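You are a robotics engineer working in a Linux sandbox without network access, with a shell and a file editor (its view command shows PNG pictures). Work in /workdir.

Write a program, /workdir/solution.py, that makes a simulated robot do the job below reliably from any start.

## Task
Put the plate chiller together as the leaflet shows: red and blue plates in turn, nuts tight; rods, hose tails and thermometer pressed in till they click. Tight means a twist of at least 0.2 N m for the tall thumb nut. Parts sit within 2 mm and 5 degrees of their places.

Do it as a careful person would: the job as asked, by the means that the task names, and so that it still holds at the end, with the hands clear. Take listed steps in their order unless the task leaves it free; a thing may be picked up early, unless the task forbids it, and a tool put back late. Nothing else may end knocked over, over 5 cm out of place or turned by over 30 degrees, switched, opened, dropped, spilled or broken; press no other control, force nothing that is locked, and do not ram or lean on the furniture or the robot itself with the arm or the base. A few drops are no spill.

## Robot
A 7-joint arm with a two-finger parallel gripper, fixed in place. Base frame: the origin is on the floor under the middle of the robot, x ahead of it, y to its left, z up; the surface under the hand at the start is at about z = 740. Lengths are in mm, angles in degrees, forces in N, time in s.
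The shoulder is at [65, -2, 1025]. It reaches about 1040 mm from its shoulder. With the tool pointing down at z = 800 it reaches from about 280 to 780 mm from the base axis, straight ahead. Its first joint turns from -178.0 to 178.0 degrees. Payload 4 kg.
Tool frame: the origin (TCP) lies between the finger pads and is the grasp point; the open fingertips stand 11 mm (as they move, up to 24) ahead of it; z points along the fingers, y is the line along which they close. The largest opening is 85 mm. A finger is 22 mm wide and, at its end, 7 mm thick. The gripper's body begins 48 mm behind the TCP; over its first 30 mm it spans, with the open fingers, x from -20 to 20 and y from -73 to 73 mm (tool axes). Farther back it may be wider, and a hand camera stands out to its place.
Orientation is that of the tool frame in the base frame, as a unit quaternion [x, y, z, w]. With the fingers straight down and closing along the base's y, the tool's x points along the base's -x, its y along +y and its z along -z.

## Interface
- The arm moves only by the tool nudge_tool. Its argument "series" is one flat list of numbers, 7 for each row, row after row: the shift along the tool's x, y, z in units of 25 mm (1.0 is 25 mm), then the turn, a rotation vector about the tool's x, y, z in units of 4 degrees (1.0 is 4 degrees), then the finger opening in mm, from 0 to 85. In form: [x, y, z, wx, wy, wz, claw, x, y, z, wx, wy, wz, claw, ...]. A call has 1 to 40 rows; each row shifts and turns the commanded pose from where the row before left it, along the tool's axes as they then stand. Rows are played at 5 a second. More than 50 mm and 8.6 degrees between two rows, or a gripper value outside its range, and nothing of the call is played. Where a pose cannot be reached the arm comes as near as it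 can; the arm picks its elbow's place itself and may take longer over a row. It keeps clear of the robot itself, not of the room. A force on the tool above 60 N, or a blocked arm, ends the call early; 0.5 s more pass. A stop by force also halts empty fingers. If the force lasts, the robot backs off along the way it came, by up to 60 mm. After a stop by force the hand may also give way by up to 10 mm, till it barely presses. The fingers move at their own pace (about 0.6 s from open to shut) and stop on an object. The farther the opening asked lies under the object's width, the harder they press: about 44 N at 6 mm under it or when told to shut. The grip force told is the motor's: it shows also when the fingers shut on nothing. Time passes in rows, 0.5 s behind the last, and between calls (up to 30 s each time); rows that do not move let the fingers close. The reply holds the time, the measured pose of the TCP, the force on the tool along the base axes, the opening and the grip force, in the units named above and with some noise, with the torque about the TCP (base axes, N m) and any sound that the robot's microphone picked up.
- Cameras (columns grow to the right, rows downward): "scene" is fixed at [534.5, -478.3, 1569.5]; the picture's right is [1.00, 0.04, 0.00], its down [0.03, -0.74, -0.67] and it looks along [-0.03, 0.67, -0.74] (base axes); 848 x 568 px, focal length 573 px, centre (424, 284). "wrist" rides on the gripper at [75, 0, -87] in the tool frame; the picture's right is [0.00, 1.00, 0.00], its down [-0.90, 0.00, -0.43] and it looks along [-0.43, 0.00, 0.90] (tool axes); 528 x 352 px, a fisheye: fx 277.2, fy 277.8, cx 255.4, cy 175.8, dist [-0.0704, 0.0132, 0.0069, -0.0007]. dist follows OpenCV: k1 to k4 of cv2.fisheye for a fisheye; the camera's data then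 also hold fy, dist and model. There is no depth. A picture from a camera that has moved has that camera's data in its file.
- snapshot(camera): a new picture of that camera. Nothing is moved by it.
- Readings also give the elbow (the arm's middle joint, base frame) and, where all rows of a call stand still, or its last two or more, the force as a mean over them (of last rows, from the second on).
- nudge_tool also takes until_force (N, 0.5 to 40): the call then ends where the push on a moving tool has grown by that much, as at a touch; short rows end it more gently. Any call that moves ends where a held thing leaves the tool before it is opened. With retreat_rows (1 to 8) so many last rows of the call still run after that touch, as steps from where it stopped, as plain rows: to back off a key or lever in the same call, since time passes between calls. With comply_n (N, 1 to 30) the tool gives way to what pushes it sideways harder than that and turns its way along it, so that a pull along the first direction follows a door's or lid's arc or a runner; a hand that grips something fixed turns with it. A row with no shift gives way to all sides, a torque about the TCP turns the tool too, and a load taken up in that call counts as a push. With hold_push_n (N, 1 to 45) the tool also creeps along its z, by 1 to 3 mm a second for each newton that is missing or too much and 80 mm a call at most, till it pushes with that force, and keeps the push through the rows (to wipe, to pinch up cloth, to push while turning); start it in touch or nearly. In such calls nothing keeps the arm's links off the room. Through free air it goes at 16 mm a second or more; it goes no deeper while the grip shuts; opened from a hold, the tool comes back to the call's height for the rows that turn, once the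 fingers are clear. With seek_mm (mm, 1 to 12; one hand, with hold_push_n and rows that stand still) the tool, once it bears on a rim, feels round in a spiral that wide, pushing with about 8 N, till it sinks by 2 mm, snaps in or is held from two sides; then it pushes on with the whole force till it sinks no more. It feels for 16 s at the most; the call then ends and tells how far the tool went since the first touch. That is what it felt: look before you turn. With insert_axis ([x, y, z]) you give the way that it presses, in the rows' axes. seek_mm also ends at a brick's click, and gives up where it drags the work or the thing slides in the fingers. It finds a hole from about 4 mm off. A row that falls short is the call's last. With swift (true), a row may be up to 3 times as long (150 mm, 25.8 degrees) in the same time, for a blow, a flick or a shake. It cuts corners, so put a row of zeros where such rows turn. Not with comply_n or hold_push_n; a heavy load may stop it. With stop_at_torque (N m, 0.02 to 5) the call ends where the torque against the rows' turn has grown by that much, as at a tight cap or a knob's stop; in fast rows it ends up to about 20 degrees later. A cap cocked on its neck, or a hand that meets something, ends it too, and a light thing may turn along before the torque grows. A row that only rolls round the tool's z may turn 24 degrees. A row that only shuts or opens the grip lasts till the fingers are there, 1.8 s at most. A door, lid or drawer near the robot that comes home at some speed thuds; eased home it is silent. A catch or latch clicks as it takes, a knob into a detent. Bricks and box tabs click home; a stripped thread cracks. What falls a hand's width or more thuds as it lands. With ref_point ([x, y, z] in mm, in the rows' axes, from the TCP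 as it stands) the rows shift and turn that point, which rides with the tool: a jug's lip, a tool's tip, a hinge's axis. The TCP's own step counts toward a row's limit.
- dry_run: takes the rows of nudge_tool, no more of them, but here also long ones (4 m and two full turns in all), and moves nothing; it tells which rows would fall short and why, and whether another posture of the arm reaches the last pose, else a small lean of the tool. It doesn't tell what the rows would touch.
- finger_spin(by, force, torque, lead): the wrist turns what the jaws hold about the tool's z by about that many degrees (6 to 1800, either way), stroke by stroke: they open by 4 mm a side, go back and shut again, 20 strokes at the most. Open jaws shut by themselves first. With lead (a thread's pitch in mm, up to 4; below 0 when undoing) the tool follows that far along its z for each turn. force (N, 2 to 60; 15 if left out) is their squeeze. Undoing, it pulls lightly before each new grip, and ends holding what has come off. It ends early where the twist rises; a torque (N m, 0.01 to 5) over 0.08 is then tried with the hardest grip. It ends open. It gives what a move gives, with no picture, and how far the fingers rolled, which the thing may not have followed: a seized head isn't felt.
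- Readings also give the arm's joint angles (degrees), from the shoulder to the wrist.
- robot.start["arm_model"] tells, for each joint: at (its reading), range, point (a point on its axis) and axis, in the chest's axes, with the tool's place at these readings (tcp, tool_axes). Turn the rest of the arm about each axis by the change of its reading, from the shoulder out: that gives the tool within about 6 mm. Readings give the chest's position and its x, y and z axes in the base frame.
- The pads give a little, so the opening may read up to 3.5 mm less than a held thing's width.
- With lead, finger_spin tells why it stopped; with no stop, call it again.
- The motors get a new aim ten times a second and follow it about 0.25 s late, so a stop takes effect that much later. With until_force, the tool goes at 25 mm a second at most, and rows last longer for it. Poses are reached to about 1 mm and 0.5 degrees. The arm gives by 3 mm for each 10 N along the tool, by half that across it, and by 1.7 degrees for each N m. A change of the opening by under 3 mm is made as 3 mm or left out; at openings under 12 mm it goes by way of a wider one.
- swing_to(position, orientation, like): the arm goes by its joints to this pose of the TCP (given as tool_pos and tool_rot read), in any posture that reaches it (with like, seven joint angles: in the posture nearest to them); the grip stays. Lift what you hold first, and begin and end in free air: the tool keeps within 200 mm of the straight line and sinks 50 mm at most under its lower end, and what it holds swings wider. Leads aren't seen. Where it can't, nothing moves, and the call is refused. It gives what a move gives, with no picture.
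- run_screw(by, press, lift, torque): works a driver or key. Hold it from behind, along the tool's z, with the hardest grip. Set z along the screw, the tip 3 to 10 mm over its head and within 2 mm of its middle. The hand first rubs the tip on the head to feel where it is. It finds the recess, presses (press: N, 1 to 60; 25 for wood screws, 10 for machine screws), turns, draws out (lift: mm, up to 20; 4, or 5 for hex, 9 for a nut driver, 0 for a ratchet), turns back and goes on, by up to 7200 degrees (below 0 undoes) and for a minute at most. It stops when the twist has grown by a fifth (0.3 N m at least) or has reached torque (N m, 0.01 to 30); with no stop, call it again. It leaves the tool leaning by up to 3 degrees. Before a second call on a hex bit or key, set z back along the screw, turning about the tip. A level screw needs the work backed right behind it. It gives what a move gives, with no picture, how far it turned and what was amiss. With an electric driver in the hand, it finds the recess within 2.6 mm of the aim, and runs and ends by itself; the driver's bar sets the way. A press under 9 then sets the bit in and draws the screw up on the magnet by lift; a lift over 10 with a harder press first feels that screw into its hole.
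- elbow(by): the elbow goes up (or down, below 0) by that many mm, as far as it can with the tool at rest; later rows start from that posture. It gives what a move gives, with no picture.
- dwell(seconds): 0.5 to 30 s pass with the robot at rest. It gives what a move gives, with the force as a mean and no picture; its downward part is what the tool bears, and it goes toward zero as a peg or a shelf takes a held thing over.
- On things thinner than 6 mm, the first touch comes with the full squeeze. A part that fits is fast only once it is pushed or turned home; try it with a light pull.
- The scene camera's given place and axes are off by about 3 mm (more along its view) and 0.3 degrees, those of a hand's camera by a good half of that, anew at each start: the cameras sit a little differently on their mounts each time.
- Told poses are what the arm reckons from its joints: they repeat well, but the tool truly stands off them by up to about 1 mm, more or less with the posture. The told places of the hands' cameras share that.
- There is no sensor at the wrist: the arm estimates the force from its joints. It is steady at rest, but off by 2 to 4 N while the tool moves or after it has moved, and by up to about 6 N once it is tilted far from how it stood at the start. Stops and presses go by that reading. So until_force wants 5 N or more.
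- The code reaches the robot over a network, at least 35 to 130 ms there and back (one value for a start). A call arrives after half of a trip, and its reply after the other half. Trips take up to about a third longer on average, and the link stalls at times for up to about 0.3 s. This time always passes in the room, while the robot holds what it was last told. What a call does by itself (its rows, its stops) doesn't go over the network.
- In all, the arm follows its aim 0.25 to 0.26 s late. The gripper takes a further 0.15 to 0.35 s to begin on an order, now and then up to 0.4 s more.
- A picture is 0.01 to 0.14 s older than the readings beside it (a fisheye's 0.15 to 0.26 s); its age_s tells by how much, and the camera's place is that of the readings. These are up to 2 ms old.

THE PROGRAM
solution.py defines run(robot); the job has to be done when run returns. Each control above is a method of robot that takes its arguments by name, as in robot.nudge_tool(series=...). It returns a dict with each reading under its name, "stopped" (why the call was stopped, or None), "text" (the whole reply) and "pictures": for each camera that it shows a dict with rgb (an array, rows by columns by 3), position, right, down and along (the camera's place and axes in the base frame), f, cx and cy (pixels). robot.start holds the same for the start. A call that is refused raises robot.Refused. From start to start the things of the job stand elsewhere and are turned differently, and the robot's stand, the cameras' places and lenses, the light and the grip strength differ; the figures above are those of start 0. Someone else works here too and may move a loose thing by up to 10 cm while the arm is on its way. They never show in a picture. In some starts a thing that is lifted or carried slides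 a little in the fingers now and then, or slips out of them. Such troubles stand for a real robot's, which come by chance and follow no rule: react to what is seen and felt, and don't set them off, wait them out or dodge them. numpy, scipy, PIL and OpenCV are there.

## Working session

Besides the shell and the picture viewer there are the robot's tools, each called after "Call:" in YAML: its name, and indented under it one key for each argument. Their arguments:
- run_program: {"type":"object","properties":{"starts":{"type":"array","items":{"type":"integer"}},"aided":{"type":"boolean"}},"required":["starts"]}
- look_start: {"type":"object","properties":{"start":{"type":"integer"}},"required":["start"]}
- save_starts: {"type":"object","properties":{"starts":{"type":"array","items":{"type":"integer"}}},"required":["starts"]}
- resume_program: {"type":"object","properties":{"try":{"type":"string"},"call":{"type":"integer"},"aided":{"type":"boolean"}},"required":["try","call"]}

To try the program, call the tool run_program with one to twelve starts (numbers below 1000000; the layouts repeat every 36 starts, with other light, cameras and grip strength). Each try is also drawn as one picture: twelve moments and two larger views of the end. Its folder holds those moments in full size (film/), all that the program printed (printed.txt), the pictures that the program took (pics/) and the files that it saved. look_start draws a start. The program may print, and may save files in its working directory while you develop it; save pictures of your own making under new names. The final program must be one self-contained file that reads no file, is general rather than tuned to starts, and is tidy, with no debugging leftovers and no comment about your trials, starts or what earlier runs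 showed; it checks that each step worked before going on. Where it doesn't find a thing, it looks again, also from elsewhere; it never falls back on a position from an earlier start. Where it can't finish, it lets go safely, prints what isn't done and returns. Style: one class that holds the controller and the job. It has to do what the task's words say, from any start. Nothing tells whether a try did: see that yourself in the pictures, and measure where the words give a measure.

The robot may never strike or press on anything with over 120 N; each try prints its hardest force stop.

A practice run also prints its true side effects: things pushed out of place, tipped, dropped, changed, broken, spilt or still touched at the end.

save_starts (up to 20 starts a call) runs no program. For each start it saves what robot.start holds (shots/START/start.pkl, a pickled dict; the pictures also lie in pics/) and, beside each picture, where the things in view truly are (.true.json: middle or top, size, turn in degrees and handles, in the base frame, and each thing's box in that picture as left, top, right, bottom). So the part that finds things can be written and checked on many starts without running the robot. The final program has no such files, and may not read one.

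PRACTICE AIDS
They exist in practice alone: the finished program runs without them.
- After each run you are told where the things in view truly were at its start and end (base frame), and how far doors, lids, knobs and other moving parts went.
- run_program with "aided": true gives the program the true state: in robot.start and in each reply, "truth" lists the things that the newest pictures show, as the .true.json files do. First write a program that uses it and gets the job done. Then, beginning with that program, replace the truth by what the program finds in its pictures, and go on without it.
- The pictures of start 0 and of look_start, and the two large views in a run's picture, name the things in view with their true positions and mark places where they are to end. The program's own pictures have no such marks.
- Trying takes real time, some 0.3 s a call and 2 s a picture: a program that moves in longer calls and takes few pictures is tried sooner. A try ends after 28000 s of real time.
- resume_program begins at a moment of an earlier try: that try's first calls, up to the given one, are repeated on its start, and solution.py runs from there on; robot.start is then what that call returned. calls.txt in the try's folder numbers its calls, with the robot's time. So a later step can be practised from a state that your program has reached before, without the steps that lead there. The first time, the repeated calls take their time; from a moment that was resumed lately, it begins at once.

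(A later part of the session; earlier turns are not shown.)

View /workdir/v/r0.png

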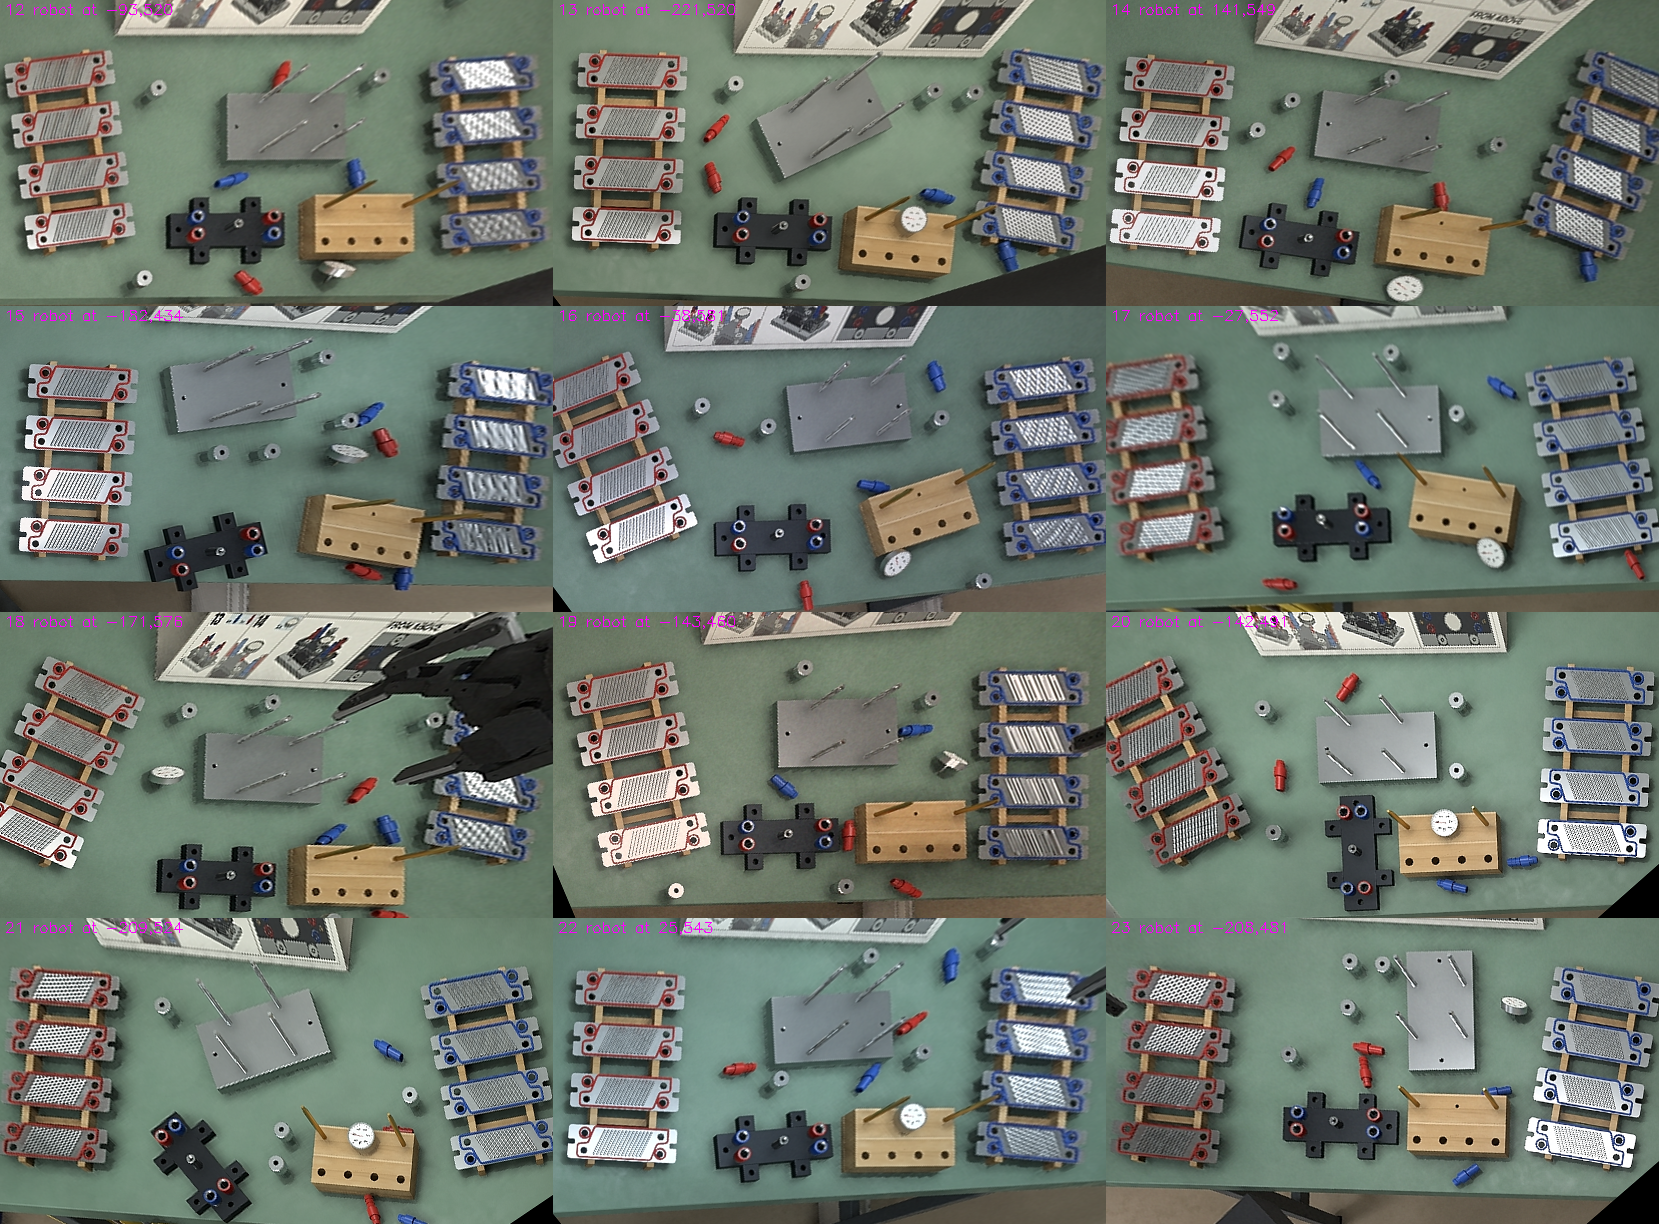

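View /workdir/v/r1.png

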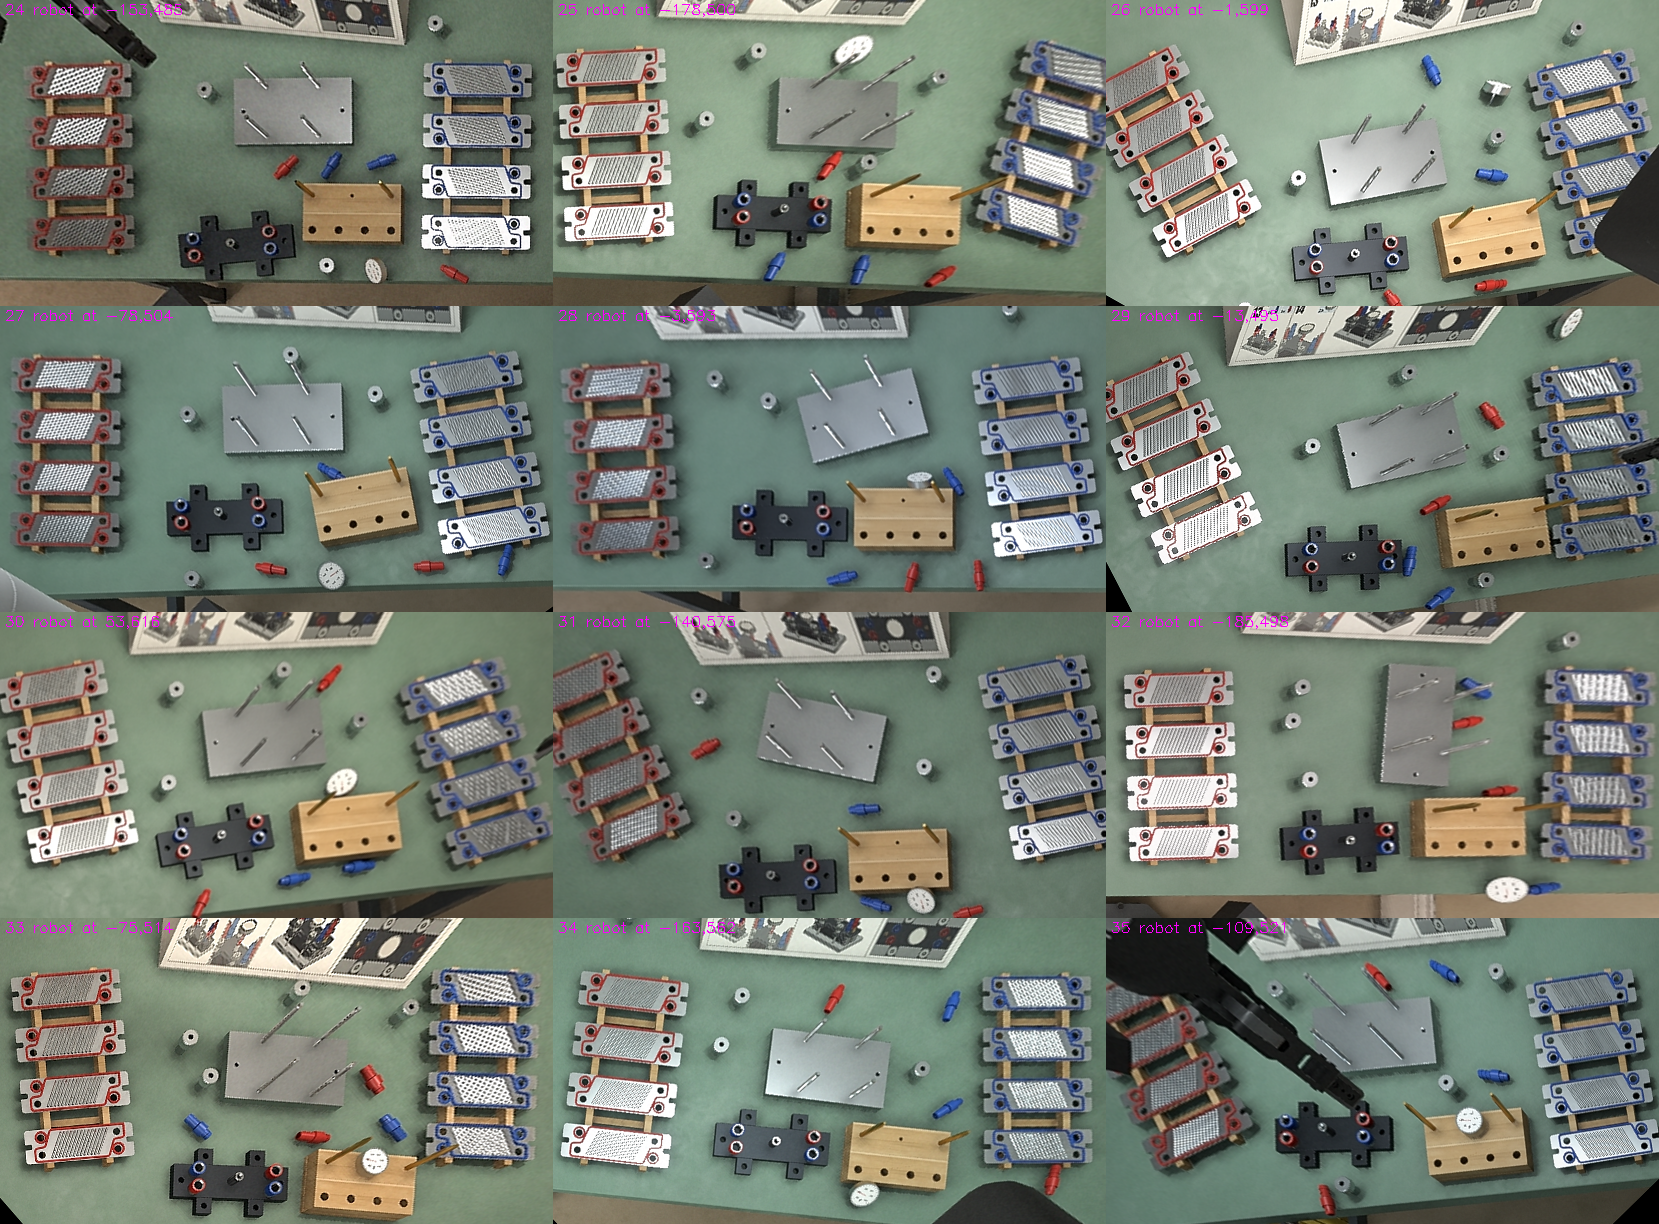

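```bash
cd /workdir; cat > geo.py <<'E'
import numpy as np, pickle, json
def ray(c,u,v):
    return c['along']+c['right']*(u-c['cx'])/c['f']+c['down']*(v-c['cy'])/c['f']
def hit(c,u,v,z):
    r=ray(c,u,v); return c['position']+r*(z-c['position'][2])/r[2]
if __name__=='__main__':
    d=pickle.load(open('shots/0/start.pkl','rb'));c=d['pictures']['scene']
    A=hit(c,406,185,740);B=hit(c,548,287,740);print(A,B,np.linalg.norm(A-B))
    u=(B-A)/np.linalg.norm(B-A)
    for P,px in((A,(457,55)),(B,(628,141))):
        r=ray(c,*px);t=(P-c['position'])@u/(r@u);print(c['position']+t*r)
    print(hit(c,607,241,740))
    for n,p,z in [('th',(521,289),760),('r1',(462,247),748),('b1',(476,326),748),('r2',(470,363),748),('b2',(419,324),748)]: print(n,hit(c,*p,z))
E
python3 geo.py
cat > solution.py <<'E'
import numpy as np, os, sys, time
from scipy.spatial.transform import Rotation as Rot
def down(yaw, tilt=0):
    # tool x (camera side) points to heading yaw
    c,s=np.cos(np.radians(yaw)),np.sin(np.radians(yaw))
    R=np.array([[c,s,0],[s,-c,0],[0,0,-1.]])
    return R@Rot.from_euler('y',tilt,degrees=True).as_matrix()
class J:
    def __init__(s,robot):
        s.r=robot; s.take(robot.start); s.g=85
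    def take(s,o):
        s.o=o; s.p=np.array(o['tool_pos'],float); s.R=Rot.from_quat(o['tool_rot']).as_matrix(); return o
    def go(s,p,R,g=None,step=40,**kw):
        if g is not None: s.g=g
        p=np.array(p,float)
        w=Rot.from_matrix(s.R.T@R).as_rotvec()
        n=int(max(1,np.ceil(np.linalg.norm(p-s.p)/step),np.ceil(np.degrees(np.linalg.norm(w))/8)))
        rows=[];Rc=s.R
        for i in range(n):
            rows+=list(Rc.T@(p-s.p)/n/25)+list(np.degrees(w)/n/4)+[s.g]
            Rc=Rc@Rot.from_rotvec(w/n).as_matrix()
        o=s.take(s.r.nudge_tool(series=[float(x) for x in rows],**kw))
        print('go',np.round(p,1),'err',np.round(s.p-p,2),np.round(np.degrees(Rot.from_matrix(R.T@s.R).as_rotvec()),2),o['stopped'],o['clock'],o['joint angles'],list(o['pictures']))
        return o
    def snap(s,cam='wrist'):
        o=s.take(s.r.dwell(seconds=0.5))
        o=s.take(s.r.snapshot(camera=cam)); print('snap',s.p,o['tool_rot'],o['clock'],{k:v for k,v in o['pictures'][cam].items() if k!='rgb'}); return o
    def look(s,target,dist,yaw,tilt,g=None):
        R=down(yaw,tilt)
        cam=np.array([75,0,-87.]);ax=np.array([-0.43,0,0.903])
        s.go(np.array(target)-R@(cam+dist*ax),R,g); s.snap()
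def run(robot):
    print(os.getcwd(),os.listdir('.'),os.path.exists('/workdir/geo.py'),sys.version,os.cpu_count())
    j=J(robot)
    o=j.go(j.p+[60,-30,0],j.R); print(o['text']); print(o.keys())
    o=j.go(j.p,j.R)
    j.look([504,304,750],260,223,0)
    j.look([339,243,750],220,223,0)
    j.look([500,80,760],240,223,0)
    j.look([661,-63,756],200,223,0)
    j.look([680,200,756],200,223,0)
    j.go([500,200,1000],down(223))
    j.look([640,450,860],300,223,-25)
    j.snap('scene')
E
```

```text
[452.29258989 582.17106286 740.        ] [747.30642981 275.19906611 740.        ] 425.7522431333407
[ 559.33468705  685.04331326 1003.33863232]
[ 851.89945426  375.71764792 1007.14144874]
[884.95799143 410.26904021 740.        ]
th [690.54106277 249.97476291 760.        ]
r1 [580.31026401 372.34236513 748.        ]
b1 [604.385276   167.32388104 748.        ]
r2 [592.21960203  86.16504112 748.        ]
b2 [500.74636423 167.99825709 748.        ]
```

```bash
cd /workdir; python3 - <<'E'
s=open('solution.py').read()
s=s.replace("""    j.look([640,450,860],300,223,-25)
""","""    A=np.array([452.3,582.2,740]);U=np.array([295,-307,0.]);V=np.array([106,102,265.])
    for a,b in [(0.25,0.68),(0.5,0.68),(0.75,0.68),(0.75,0.4),(0.5,0.4),(0.25,0.4),(0.17,0.15),(0.5,0.15),(0.8,0.15)]:
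        j.look(A+a*U+b*V,165,224,-30 if b>0.2 else -22)
""")
open('solution.py','w').write(s)
E
```

```text
(no output)
```

Call:
run_program:
  starts: [0]

```text
start 0: the program crashed; ended at 6 s after 5 calls; force stops 0; side effects: none; picture: runs/003_start0/film.png
truly, at the start (base frame, mm): chiller base middle [504.0, 304.0, 782.0], turned -47.0 degrees; red gasket plate middle [126.0, 368.0, 756.0], turned -51.0 degrees; red gasket plate middle [193.0, 422.0, 756.0], turned -51.0 degrees; red gasket plate middle [260.0, 475.0, 756.0], turned -51.0 degrees; red gasket plate middle [327.0, 529.0, 756.0], turned -51.0 degrees; blue gasket plate middle [599.0, -122.0, 756.0], turned -46.0 degrees; blue gasket plate middle [661.0, -63.0, 756.0], turned -46.0 degrees; blue gasket plate middle [723.0, -4.0, 756.0], turned -46.0 degrees; blue gasket plate middle [786.0, 56.0, 756.0], turned -46.0 degrees; black pressure plate middle [339.0, 243.0, 754.0], turned -56.0 degrees; brass guide rod middle [466.0, 151.0, 791.0], turned -44.0 degrees; brass guide rod middle [562.0, 61.0, 791.0], turned -44.0 degrees; tall thumb nut middle [407.0, 596.0, 753.0], turned 97.0 degrees; tall thumb nut middle [469.0, 490.0, 753.0], turned 19.0 degrees; tall thumb nut middle [461.0, -15.0, 753.0], turned 174.0 degrees; tall thumb nut middle [805.0, 205.0, 753.0], turned 76.0 degrees
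truly, at the end (base frame, mm): chiller base middle [504.0, 304.0, 782.0], turned -47.0 degrees; red gasket plate middle [126.0, 368.0, 756.0], turned -51.0 degrees; red gasket plate middle [193.0, 422.0, 756.0], turned -51.0 degrees; red gasket plate middle [260.0, 475.0, 756.0], turned -51.0 degrees; red gasket plate middle [327.0, 529.0, 756.0], turned -51.0 degrees; blue gasket plate middle [599.0, -122.0, 756.0], turned -46.0 degrees; blue gasket plate middle [661.0, -63.0, 756.0], turned -46.0 degrees; blue gasket plate middle [723.0, -4.0, 756.0], turned -46.0 degrees; blue gasket plate middle [786.0, 56.0, 756.0], turned -46.0 degrees; black pressure plate middle [339.0, 243.0, 754.0], turned -56.0 degrees; brass guide rod middle [466.0, 151.0, 791.0], turned -44.0 degrees; brass guide rod middle [562.0, 61.0, 791.0], turned -44.0 degrees; tall thumb nut middle [407.0, 596.0, 753.0], turned 97.0 degrees; tall thumb nut middle [461.0, -15.0, 753.0], turned 174.0 degrees; tall thumb nut middle [805.0, 205.0, 753.0], turned 76.0 degrees; red hose tail middle [584.0, 364.0, 749.0], turned 132.0 degrees
/workdir/runs/003_start0 ['.link', 'solution.py', 'printed.txt', 'pics'] True 3.13.15 (main, Aug  5 2026, 12:25:43) [GCC 15.3.0] 2
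go [ 277.6  374.9 1032.4] err [ 0.3 -0.2 -0.3] [0. 0. 0.] None 1.8 [60.5, 18.0, 1.2, 87.4, -0.4, 74.7, 120.8] []
clock: 1.8
tool_pos: [277.9, 374.7, 1032.1]
tool_rot: [-0.001, 1.0, 0.0, 0.0]
ft_force: [-2.2, 0.9, -0.6]
moment: [-0.06, -0.31, 0.06]
opening: 85.0
gripper_force: 0.0
joint angles: [60.5, 18.0, 1.2, 87.4, -0.4, 74.7, 120.8]
elbow: [129.0, 111.0, 1425.1]
joints allow a turn about the tool's z of: [280.0, -60.0]
chest position: [-0.1, 0.1, 1024.8]
chest axes: [[1.0, 0.0, 0.0], [0.0, 1.0, 0.0], [0.0, 0.0, 1.0]]
dict_keys(['stopped', 'text', 'clock', 'tool_pos', 'tool_rot', 'ft_force', 'moment', 'opening', 'gripper_force', 'joint angles', 'elbow', "joints allow a turn about the tool's z of", 'chest position', 'chest axes', 'pictures'])
go [ 277.9  374.7 1032.1] err [0.  0.  0.1] [0.   0.   0.11] None 2.6 [60.5, 18.0, 1.2, 87.4, -0.4, 74.7, 120.8] []
go [477.1 278.9 897.8] err [-0.09  0.4   0.22] [-0.21 -0.08 -0.07] None 4.8 [18.5, 36.6, -24.9, 87.3, 16.7, 59.7, 175.6] []
Traceback (most recent call last):
  File "solution.py", line 37, in run
    j.look([504,304,750],260,223,0)
    ~~~~~~^^^^^^^^^^^^^^^^^^^^^^^^^
  File "solution.py", line 31, in look
    s.go(np.array(target)-R@(cam+dist*ax),R,g); s.snap()
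                                                ~~~~~~^^
  File "solution.py", line 27, in snap
    o=s.take(s.r.snapshot(camera=cam)); print('snap',s.p,o['tool_rot'],o['clock'],{k:v for k,v in o['pictures'][cam].items() if k!='rgb'}); return o
  File "solution.py", line 12, in take
    s.o=o; s.p=np.array(o['tool_pos'],float); s.R=Rot.from_quat(o['tool_rot']).as_matrix(); return o
                        ~^^^^^^^^^^^^
KeyError: 'tool_pos'
```

```bash
cd /workdir; sed -i "s/o=s.take(s.r.snapshot(camera=cam)); print('snap',s.p,o\['tool_rot'\],o\['clock'\],/q=o;o=s.r.snapshot(camera=cam); print('snap',s.p,q['tool_rot'],q['clock'],o['text'],/" solution.py; cat runs/003_start0/calls.txt; ls -la runs/003_start0 runs/003_start0/*/
```

```text
1 1.8 s nudge_tool
2 2.6 s nudge_tool
3 4.8 s nudge_tool
4 5.9 s dwell
5 6.1 s snapshot
runs/003_start0:
total 1124
drwxr-xr-x 4 agent agent    4096 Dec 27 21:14 .
drwxr-xr-x 3 agent agent    4096 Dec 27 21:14 ..
-rw-r--r-- 1 agent agent      88 Jan  1  1970 calls.txt
drwxr-xr-x 2 agent agent    4096 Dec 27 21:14 film
-rw-r--r-- 1 agent agent 1118231 Jan  1  1970 film.png
drwxr-xr-x 2 agent agent    4096 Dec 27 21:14 pics
-rw-r--r-- 1 agent agent    2027 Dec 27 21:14 printed.txt
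-rw-r--r-- 1 agent agent    2346 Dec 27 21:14 solution.py

runs/003_start0/film/:
total 3320
drwxr-xr-x 2 agent agent   4096 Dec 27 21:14 .
drwxr-xr-x 4 agent agent   4096 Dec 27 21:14 ..
-rw-r--r-- 1 agent agent 292234 Jan  1  1970 00_0s.png
-rw-r--r-- 1 agent agent 292234 Jan  1  1970 01_0s.png
-rw-r--r-- 1 agent agent 292234 Jan  1  1970 02_0s.png
-rw-r--r-- 1 agent agent 267948 Jan  1  1970 03_6s.png
-rw-r--r-- 1 agent agent 267948 Jan  1  1970 04_6s.png
-rw-r--r-- 1 agent agent 267948 Jan  1  1970 05_6s.png
-rw-r--r-- 1 agent agent 267948 Jan  1  1970 06_6s.png
-rw-r--r-- 1 agent agent 267948 Jan  1  1970 07_6s.png
-rw-r--r-- 1 agent agent 267948 Jan  1  1970 08_6s.png
-rw-r--r-- 1 agent agent 293051 Jan  1  1970 09_6s.png
-rw-r--r-- 1 agent agent 293051 Jan  1  1970 10_6s.png
-rw-r--r-- 1 agent agent 293051 Jan  1  1970 11_6s.png

runs/003_start0/pics/:
total 1336
drwxr-xr-x 2 agent agent   4096 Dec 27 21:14 .
drwxr-xr-x 4 agent agent   4096 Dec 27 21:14 ..
-rw-r--r-- 1 agent agent    192 Jan  1  1970 000_scene.json
-rw-r--r-- 1 agent agent 750585 Jan  1  1970 000_scene.png
-rw-r--r-- 1 agent agent    272 Jan  1  1970 000_wrist.json
-rw-r--r-- 1 agent agent 300152 Jan  1  1970 000_wrist.png
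-rw-r--r-- 1 agent agent    271 Jan  1  1970 006_wrist.json
-rw-r--r-- 1 agent agent 290306 Jan  1  1970 006_wrist.png
```

Call:
run_program:
  starts: [0]

```text
start 0: the program ran to its end; ended at 48 s after 47 calls; force stops 0; side effects: none; picture: runs/004_start0/film.png
truly, at the start (base frame, mm): chiller base middle [504.0, 304.0, 782.0], turned -47.0 degrees; red gasket plate middle [126.0, 368.0, 756.0], turned -51.0 degrees; red gasket plate middle [193.0, 422.0, 756.0], turned -51.0 degrees; red gasket plate middle [260.0, 475.0, 756.0], turned -51.0 degrees; red gasket plate middle [327.0, 529.0, 756.0], turned -51.0 degrees; blue gasket plate middle [599.0, -122.0, 756.0], turned -46.0 degrees; blue gasket plate middle [661.0, -63.0, 756.0], turned -46.0 degrees; blue gasket plate middle [723.0, -4.0, 756.0], turned -46.0 degrees; blue gasket plate middle [786.0, 56.0, 756.0], turned -46.0 degrees; black pressure plate middle [339.0, 243.0, 754.0], turned -56.0 degrees; brass guide rod middle [466.0, 151.0, 791.0], turned -44.0 degrees; brass guide rod middle [562.0, 61.0, 791.0], turned -44.0 degrees; tall thumb nut middle [407.0, 596.0, 753.0], turned 97.0 degrees; tall thumb nut middle [469.0, 490.0, 753.0], turned 19.0 degrees; tall thumb nut middle [461.0, -15.0, 753.0], turned 174.0 degrees; tall thumb nut middle [805.0, 205.0, 753.0], turned 76.0 degrees
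truly, at the end (base frame, mm): chiller base middle [504.0, 304.0, 782.0], turned -47.0 degrees; red gasket plate middle [126.0, 368.0, 756.0], turned -51.0 degrees; red gasket plate middle [193.0, 422.0, 756.0], turned -51.0 degrees; red gasket plate middle [260.0, 475.0, 756.0], turned -51.0 degrees; red gasket plate middle [327.0, 529.0, 756.0], turned -51.0 degrees; blue gasket plate middle [599.0, -122.0, 756.0], turned -46.0 degrees; blue gasket plate middle [661.0, -63.0, 756.0], turned -46.0 degrees; blue gasket plate middle [723.0, -4.0, 756.0], turned -46.0 degrees; blue gasket plate middle [786.0, 56.0, 756.0], turned -46.0 degrees; black pressure plate middle [339.0, 243.0, 754.0], turned -56.0 degrees; brass guide rod middle [466.0, 151.0, 791.0], turned -44.0 degrees; brass guide rod middle [562.0, 61.0, 791.0], turned -44.0 degrees; tall thumb nut middle [407.0, 596.0, 753.0], turned 97.0 degrees; tall thumb nut middle [469.0, 490.0, 753.0], turned 19.0 degrees; tall thumb nut middle [461.0, -15.0, 753.0], turned 174.0 degrees; tall thumb nut middle [805.0, 205.0, 753.0], turned 76.0 degrees
]), 'along': array([ 0.5898,  0.5734, -0.5685]), 'f': 277.2, 'cx': 255.4, 'cy': 175.8, 'fy': 277.8, 'dist': array([-0.0704,  0.0132,  0.0069, -0.0007]), 'model': 'fisheye', 'age_s': 0.236}
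go [548.7 527.2 901.7] err [-0.08  0.15 -0.91] [ 0.27 -0.02  0.04] None 37.2 [17.1, 72.0, -85.2, 74.5, 94.4, 70.6, 129.0] []
snap [549.  527.1 901.1] [-0.361, 0.896, 0.095, 0.241] 38.4 taken {'position': array([469.8, 452. , 940.1]), 'right': array([-0.6934,  0.7205, -0.0032]), 'down': array([0.4081, 0.3965, 0.8223]), 'along': array([ 0.5939,  0.5689, -0.5689]), 'f': 277.2, 'cx': 255.4, 'cy': 175.8, 'fy': 277.8, 'dist': array([-0.0704,  0.0132,  0.0069, -0.0007]), 'model': 'fisheye', 'age_s': 0.232}
go [504.3 531.8 838.7] err [-0.05  0.31 -0.15] [-0.1  -0.19  0.09] None 39.6 [21.3, 75.9, -83.1, 73.7, 92.1, 73.4, 127.2] []
snap [504.4 531.9 838.4] [-0.368, 0.91, 0.072, 0.178] 40.7 taken {'position': array([429.9, 460.6, 892.1]), 'right': array([-0.6956,  0.7185,  0.0022]), 'down': array([0.487 , 0.4691, 0.7368]), 'along': array([ 0.5284,  0.5136, -0.6761]), 'f': 277.2, 'cx': 255.4, 'cy': 175.8, 'fy': 277.8, 'dist': array([-0.0704,  0.0132,  0.0069, -0.0007]), 'model': 'fisheye', 'age_s': 0.233}
go [601.7 430.5 838.7] err [-0.7   0.42  0.05] [-0.06  0.23 -0.13] None 42.6 [7.3, 77.0, -84.9, 73.5, 89.4, 71.6, 141.7] []
snap [601.2 430.8 838.9] [-0.368, 0.91, 0.07, 0.175] 43.7 taken {'position': array([527.3, 359.6, 893.1]), 'right': array([-0.6963,  0.7177, -0.0013]), 'down': array([0.4881, 0.475 , 0.7322]), 'along': array([ 0.5262,  0.5093, -0.681 ]), 'f': 277.2, 'cx': 255.4, 'cy': 175.8, 'fy': 277.8, 'dist': array([-0.0704,  0.0132,  0.0069, -0.0007]), 'model': 'fisheye', 'age_s': 0.236}
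go [690.2 338.4 838.7] err [ 0.4   0.22 -0.25] [-0.59 -0.   -0.07] None 45.3 [-2.1, 79.5, -87.5, 65.9, 86.5, 71.2, 159.3] []
snap [690.9 338.1 838.5] [-0.369, 0.91, 0.074, 0.176] 46.5 taken {'position': array([617. , 266.4, 892.2]), 'right': array([-0.6971,  0.7169,  0.0044]), 'down': array([0.4876, 0.4696, 0.7361]), 'along': array([ 0.5256,  0.5153, -0.677 ]), 'f': 277.2, 'cx': 255.4, 'cy': 175.8, 'fy': 277.8, 'dist': array([-0.0704,  0.0132,  0.0069, -0.0007]), 'model': 'fisheye', 'age_s': 0.222}
snap [690.9 338.1 838.4] [-0.369, 0.91, 0.074, 0.176] 47.7 taken {'position': array([ 534.5, -478.3, 1569.5]), 'right': array([0.9993, 0.038 , 0.    ]), 'down': array([ 0.0282, -0.74  , -0.672 ]), 'along': array([-0.0256,  0.6715, -0.7405]), 'f': 572.8, 'cx': 424.0, 'cy': 284.0, 'age_s': 0.039}
```

```bash
cd /workdir; cut -c1-150 runs/004_start0/printed.txt | grep '^go'; cat > mont.py <<'E'
import sys,cv2,numpy as np
def mont(files,out,cols=2,scale=1.0,crop=None):
    ims=[]
    for f in files:
        im=cv2.imread(f) if isinstance(f,str) else f
        if crop: im=im[crop[1]:crop[3],crop[0]:crop[2]]
        im=cv2.resize(im,None,fx=scale,fy=scale,interpolation=cv2.INTER_CUBIC if scale>=1 else cv2.INTER_AREA)
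        if isinstance(f,str): cv2.putText(im,f.split('/')[-1],(3,12),0,0.4,(255,0,255),1)
        ims.append(im)
    h=max(i.shape[0] for i in ims);w=max(i.shape[1] for i in ims)
    rows=(len(ims)+cols-1)//cols
    W=np.zeros((rows*h,cols*w,3),np.uint8)
    for k,i in enumerate(ims): W[k//cols*h:k//cols*h+i.shape[0],k%cols*w:k%cols*w+i.shape[1]]=i
    cv2.imwrite(out,W)
if __name__=='__main__':
    mont(sys.argv[4:],sys.argv[1],int(sys.argv[2]),float(sys.argv[3]))
E
ls runs/004_start0/pics/*.png | xargs -n1 basename | tr '\n' ' '; F=(runs/004_start0/pics/*wrist.png); python3 mont.py v/a.png 2 1.6 ${F[@]:1:5};  python3 mont.py v/b.png 2 1.7 ${F[6]} ${F[7]} ${F[9]} ${F[12]} ${F[13]} ${F[14]}
```

```text
go [ 277.6  374.9 1032.4] err [ 0.3 -0.2 -0.3] [0. 0. 0.] None 1.8 [60.5, 18.0, 1.2, 87.4, -0.4, 74.7, 120.8] []
go [ 277.9  374.7 1032.1] err [0.  0.  0.1] [0.   0.   0.11] None 2.6 [60.5, 18.0, 1.2, 87.4, -0.4, 74.7, 120.8] []
go [477.1 278.9 897.8] err [-0.09  0.4   0.22] [-0.21 -0.08 -0.07] None 4.8 [18.5, 36.6, -24.9, 87.3, 16.7, 59.7, 175.6] []
go [324.7 229.6 861.7] err [ 0.73 -0.63 -0.66] [0.36 0.02 0.08] None 8.5 [12.5, 26.8, -37.9, 118.9, 24.9, 42.2, 156.6] []
go [479.4  60.8 889.7] err [ 0.22 -0.47 -0.42] [-0.32 -0.13 -0.07] None 11.6 [-33.9, 47.7, -71.7, 102.8, 49.0, 67.8, 169.6] []
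go [653.  -70.5 849.6] err [-55.36  40.4   11.  ] [-0.04  0.11  0.04] None 15.2 [-32.5, 89.9, -115.4, 80.8, 94.1, 115.1, 175.5] []
go [672.  192.5 849.6] err [ 0.94 -0.6  -0.3 ] [0.02 0.26 0.29] None 18.4 [-3.8, 81.1, -96.3, 52.1, 86.7, 100.7, 173.7] []
go [ 500.  200. 1000.] err [ 0.2 -1.1 -0.6] [ 0.3  -0.13 -0.07] None 21.5 [-12.8, 61.2, -99.6, 80.4, 62.8, 103.0, 149.9] []
go [578.4 555.7 975.9] err [0.04 0.89 0.39] [-0.33 -0.02  0.2 ] None 24.3 [23.2, 68.4, -87.6, 56.7, 88.4, 75.5, 142.1] []
go [652.1 479.  975.9] err [-1.01  0.64  0.09] [-0.01  0.27 -0.11] None 26.8 [13.7, 69.7, -90.2, 55.7, 86.6, 74.8, 152.5] []
go [725.9 402.2 975.9] err [ 0.24 -0.21 -0.41] [-0.39  0.09  0.11] None 29.3 [6.8, 71.8, -92.7, 49.1, 84.5, 74.7, 166.1] []
go [696.2 373.7 901.7] err [ 0.12  0.05 -0.31] [-0.08 -0.04  0.13] None 31.9 [-1.6, 75.7, -90.0, 68.4, 89.1, 67.7, 154.7] []
go [622.4 450.4 901.7] err [ 0.67 -1.3   0.29] [0.13 0.04 0.08] None 34.4 [6.3, 73.4, -87.6, 74.0, 92.0, 68.5, 140.3] []
go [548.7 527.2 901.7] err [-0.08  0.15 -0.91] [ 0.27 -0.02  0.04] None 37.2 [17.1, 72.0, -85.2, 74.5, 94.4, 70.6, 129.0] []
go [504.3 531.8 838.7] err [-0.05  0.31 -0.15] [-0.1  -0.19  0.09] None 39.6 [21.3, 75.9, -83.1, 73.7, 92.1, 73.4, 127.2] []
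go [601.7 430.5 838.7] err [-0.7   0.42  0.05] [-0.06  0.23 -0.13] None 42.6 [7.3, 77.0, -84.9, 73.5, 89.4, 71.6, 141.7] []
go [690.2 338.4 838.7] err [ 0.4   0.22 -0.25] [-0.59 -0.   -0.07] None 45.3 [-2.1, 79.5, -87.5, 65.9, 86.5, 71.2, 159.3] []
000_scene.png 000_wrist.png 006_wrist.png 009_wrist.png 013_wrist.png 016_wrist.png 020_wrist.png 025_wrist.png 028_wrist.png 032_wrist.png 035_wrist.png 039_wrist.png 042_wrist.png 046_wrist.png 049_wrist.png 053_wrist.png 055_scene.png 
```

View /workdir/v/a.png

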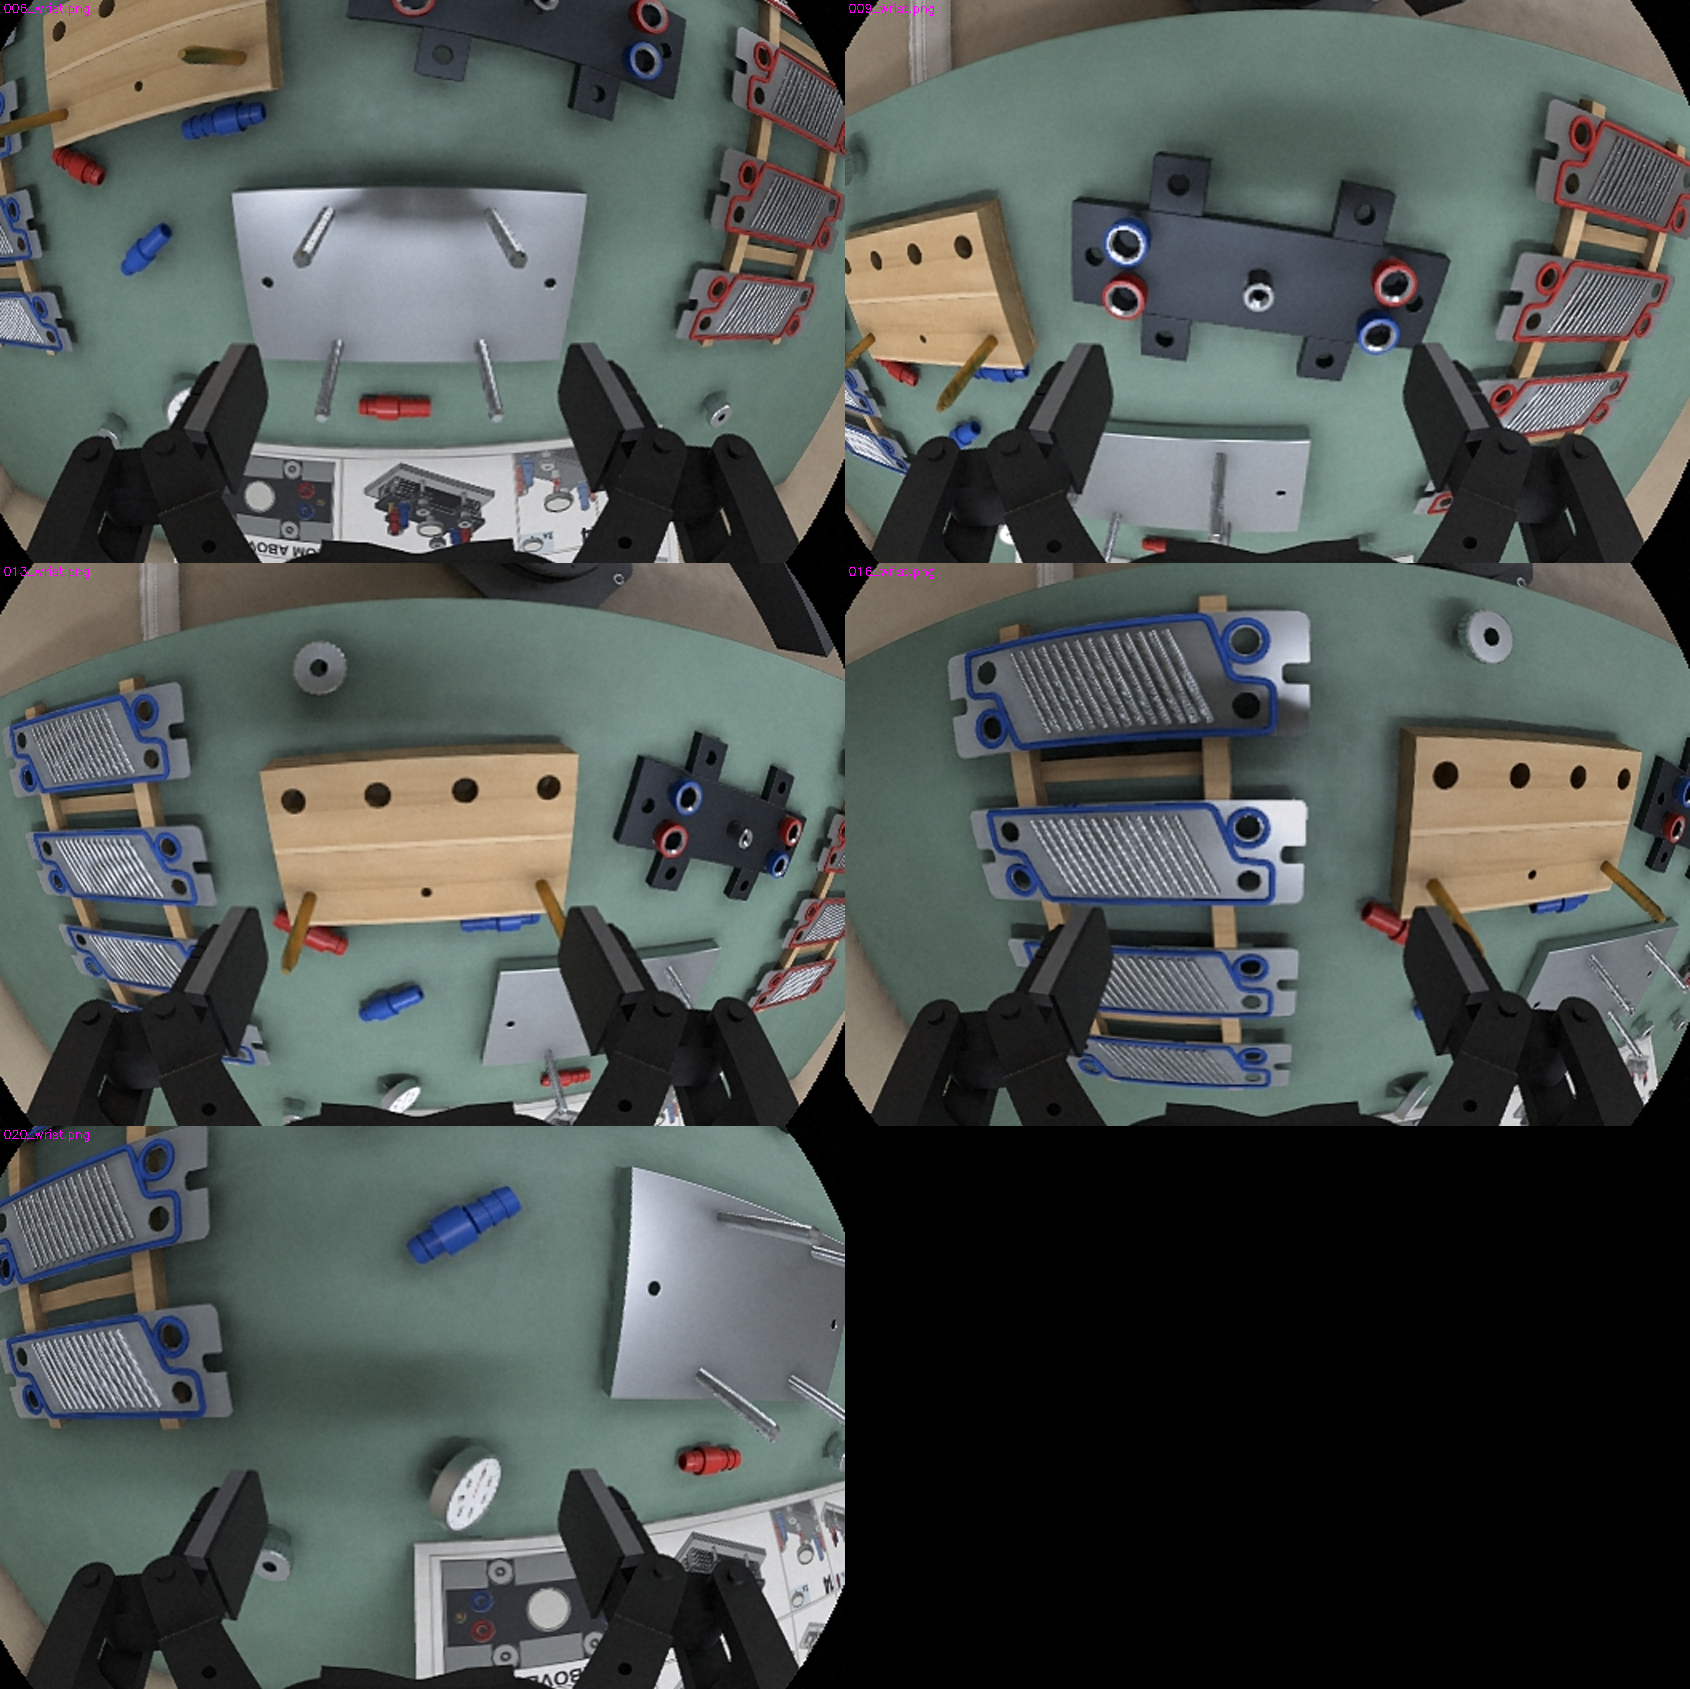

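View /workdir/v/b.png

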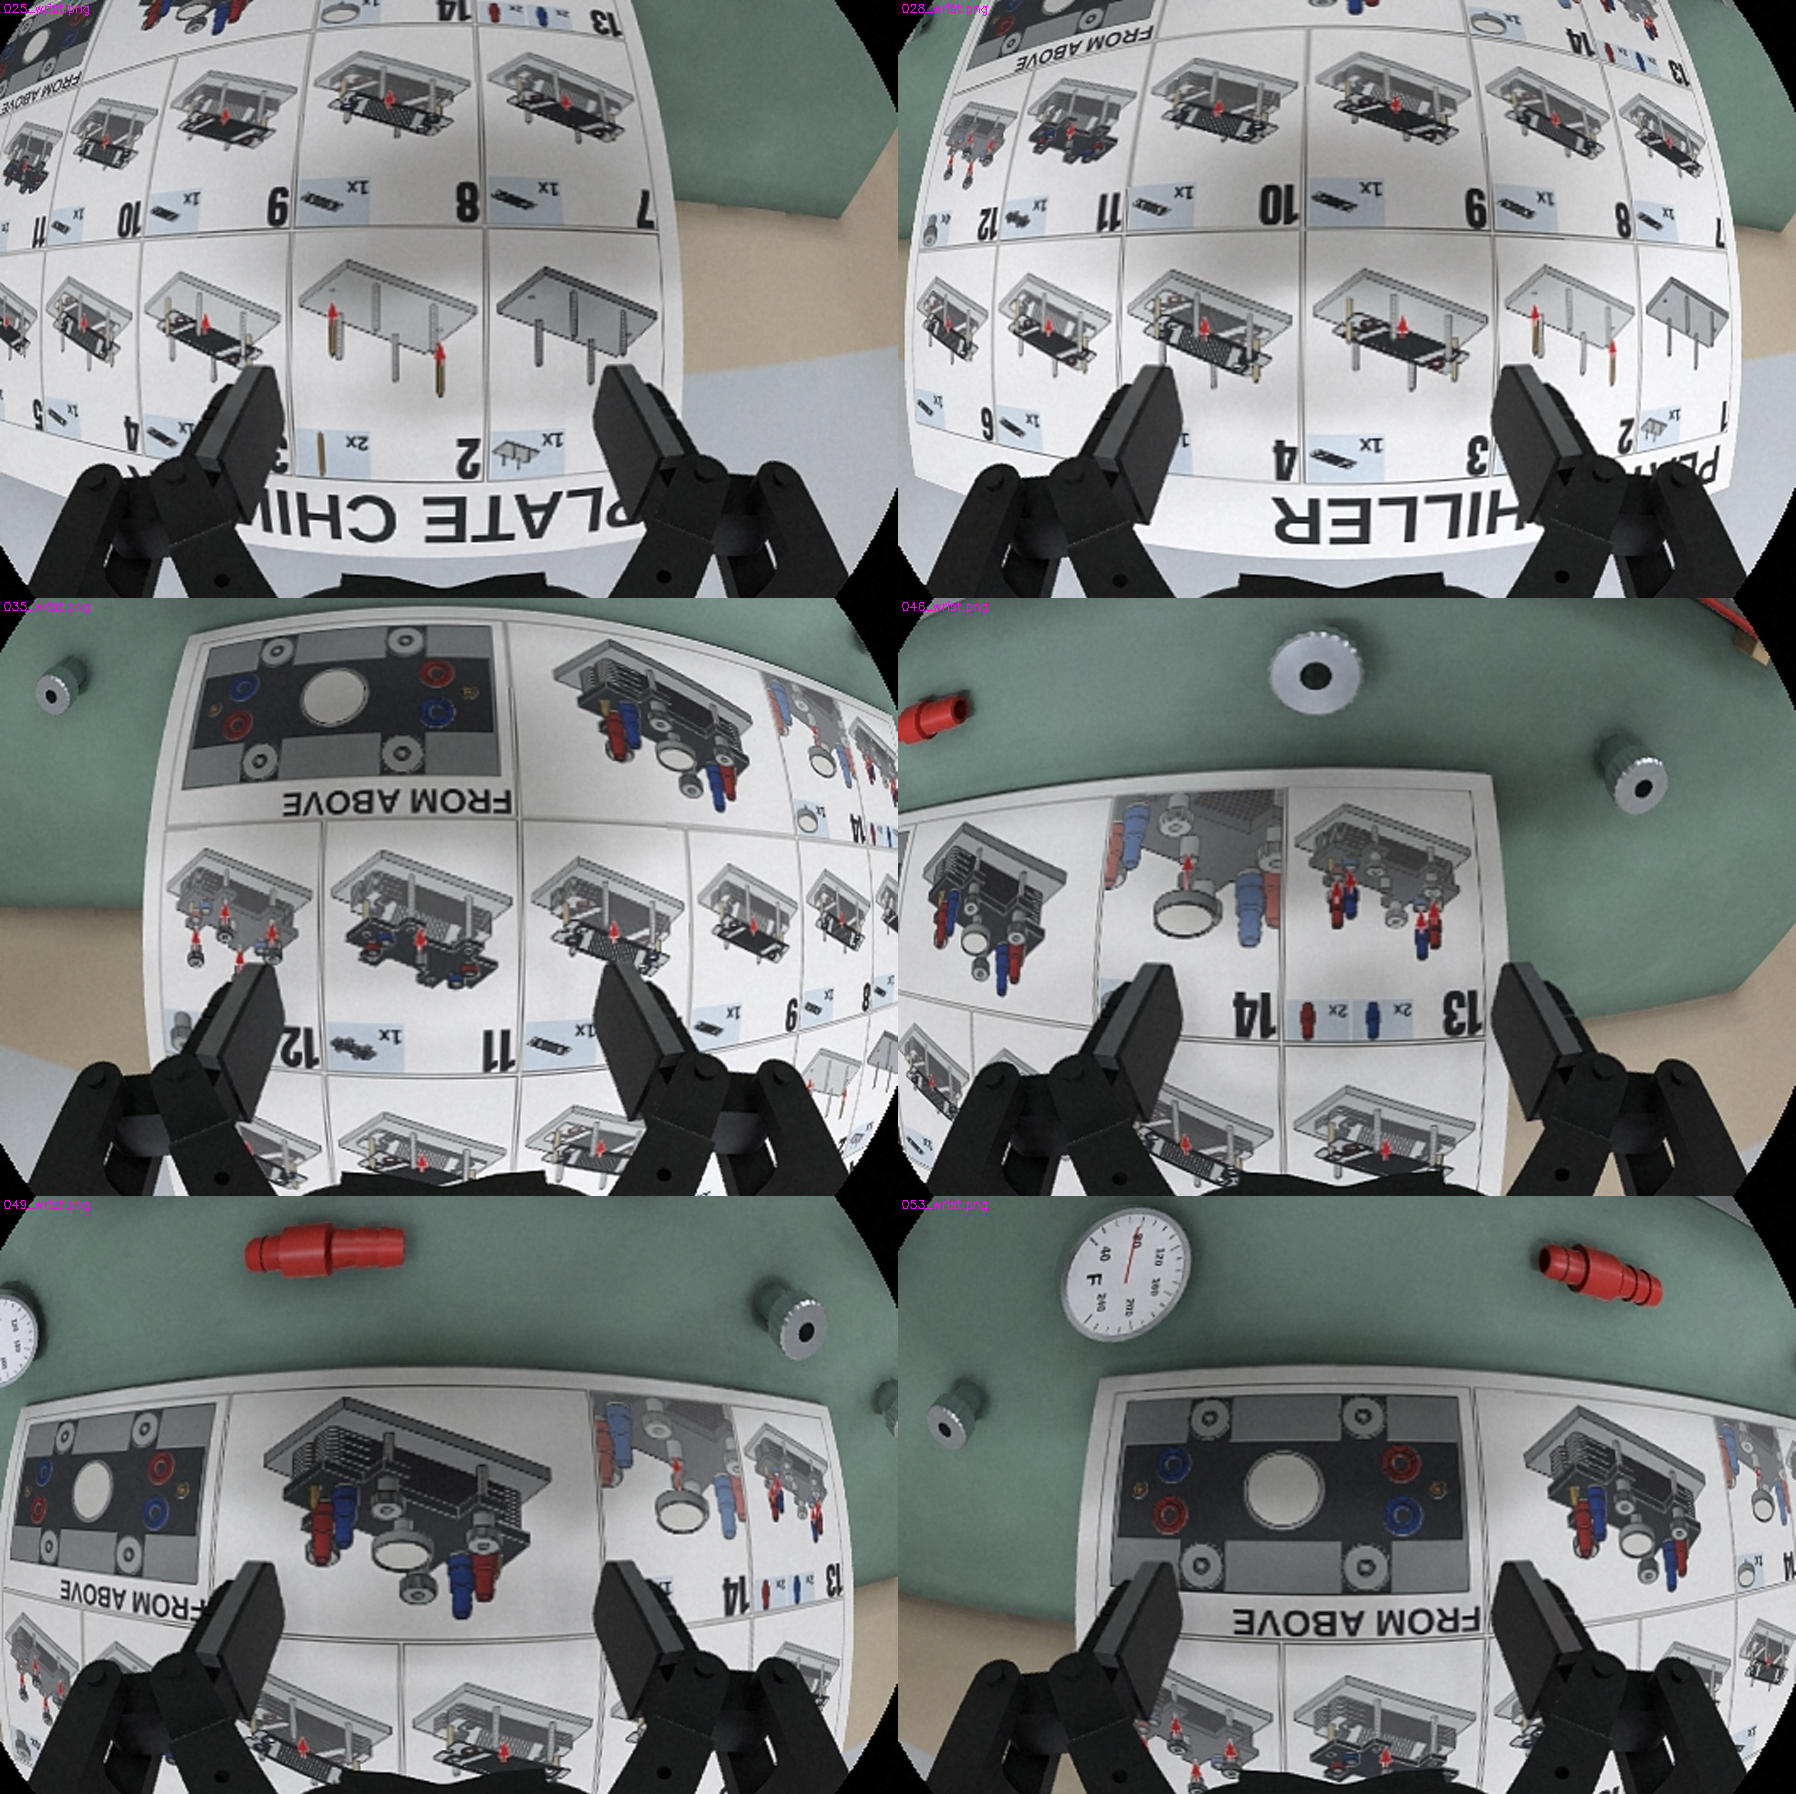

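```bash
cd /workdir; python3 - <<'E'
import cv2,numpy as np
from mont import mont
P='runs/004_start0/pics/'
def cr(n,x,y,w=130,h=110,s=5,gam=0.6):
    im=cv2.imread(P+n+'_wrist.png')[y:y+h,x:x+w][::-1,::-1]
    im=cv2.resize(im,None,fx=s,fy=s,interpolation=cv2.INTER_CUBIC)
    im=(255*(im/255.)**gam).astype(np.uint8)
    hsv=cv2.cvtColor(im,cv2.COLOR_BGR2HSV);hsv[...,1]=np.clip(hsv[...,1]*2.0,0,255);return cv2.cvtColor(hsv,cv2.COLOR_HSV2BGR)
mont([cr('028',230,140),cr('028',120,140),cr('046',215,110),cr('049',170,130,h=120)],'v/a.png',2,1)
E
```

```text
(no output)
```

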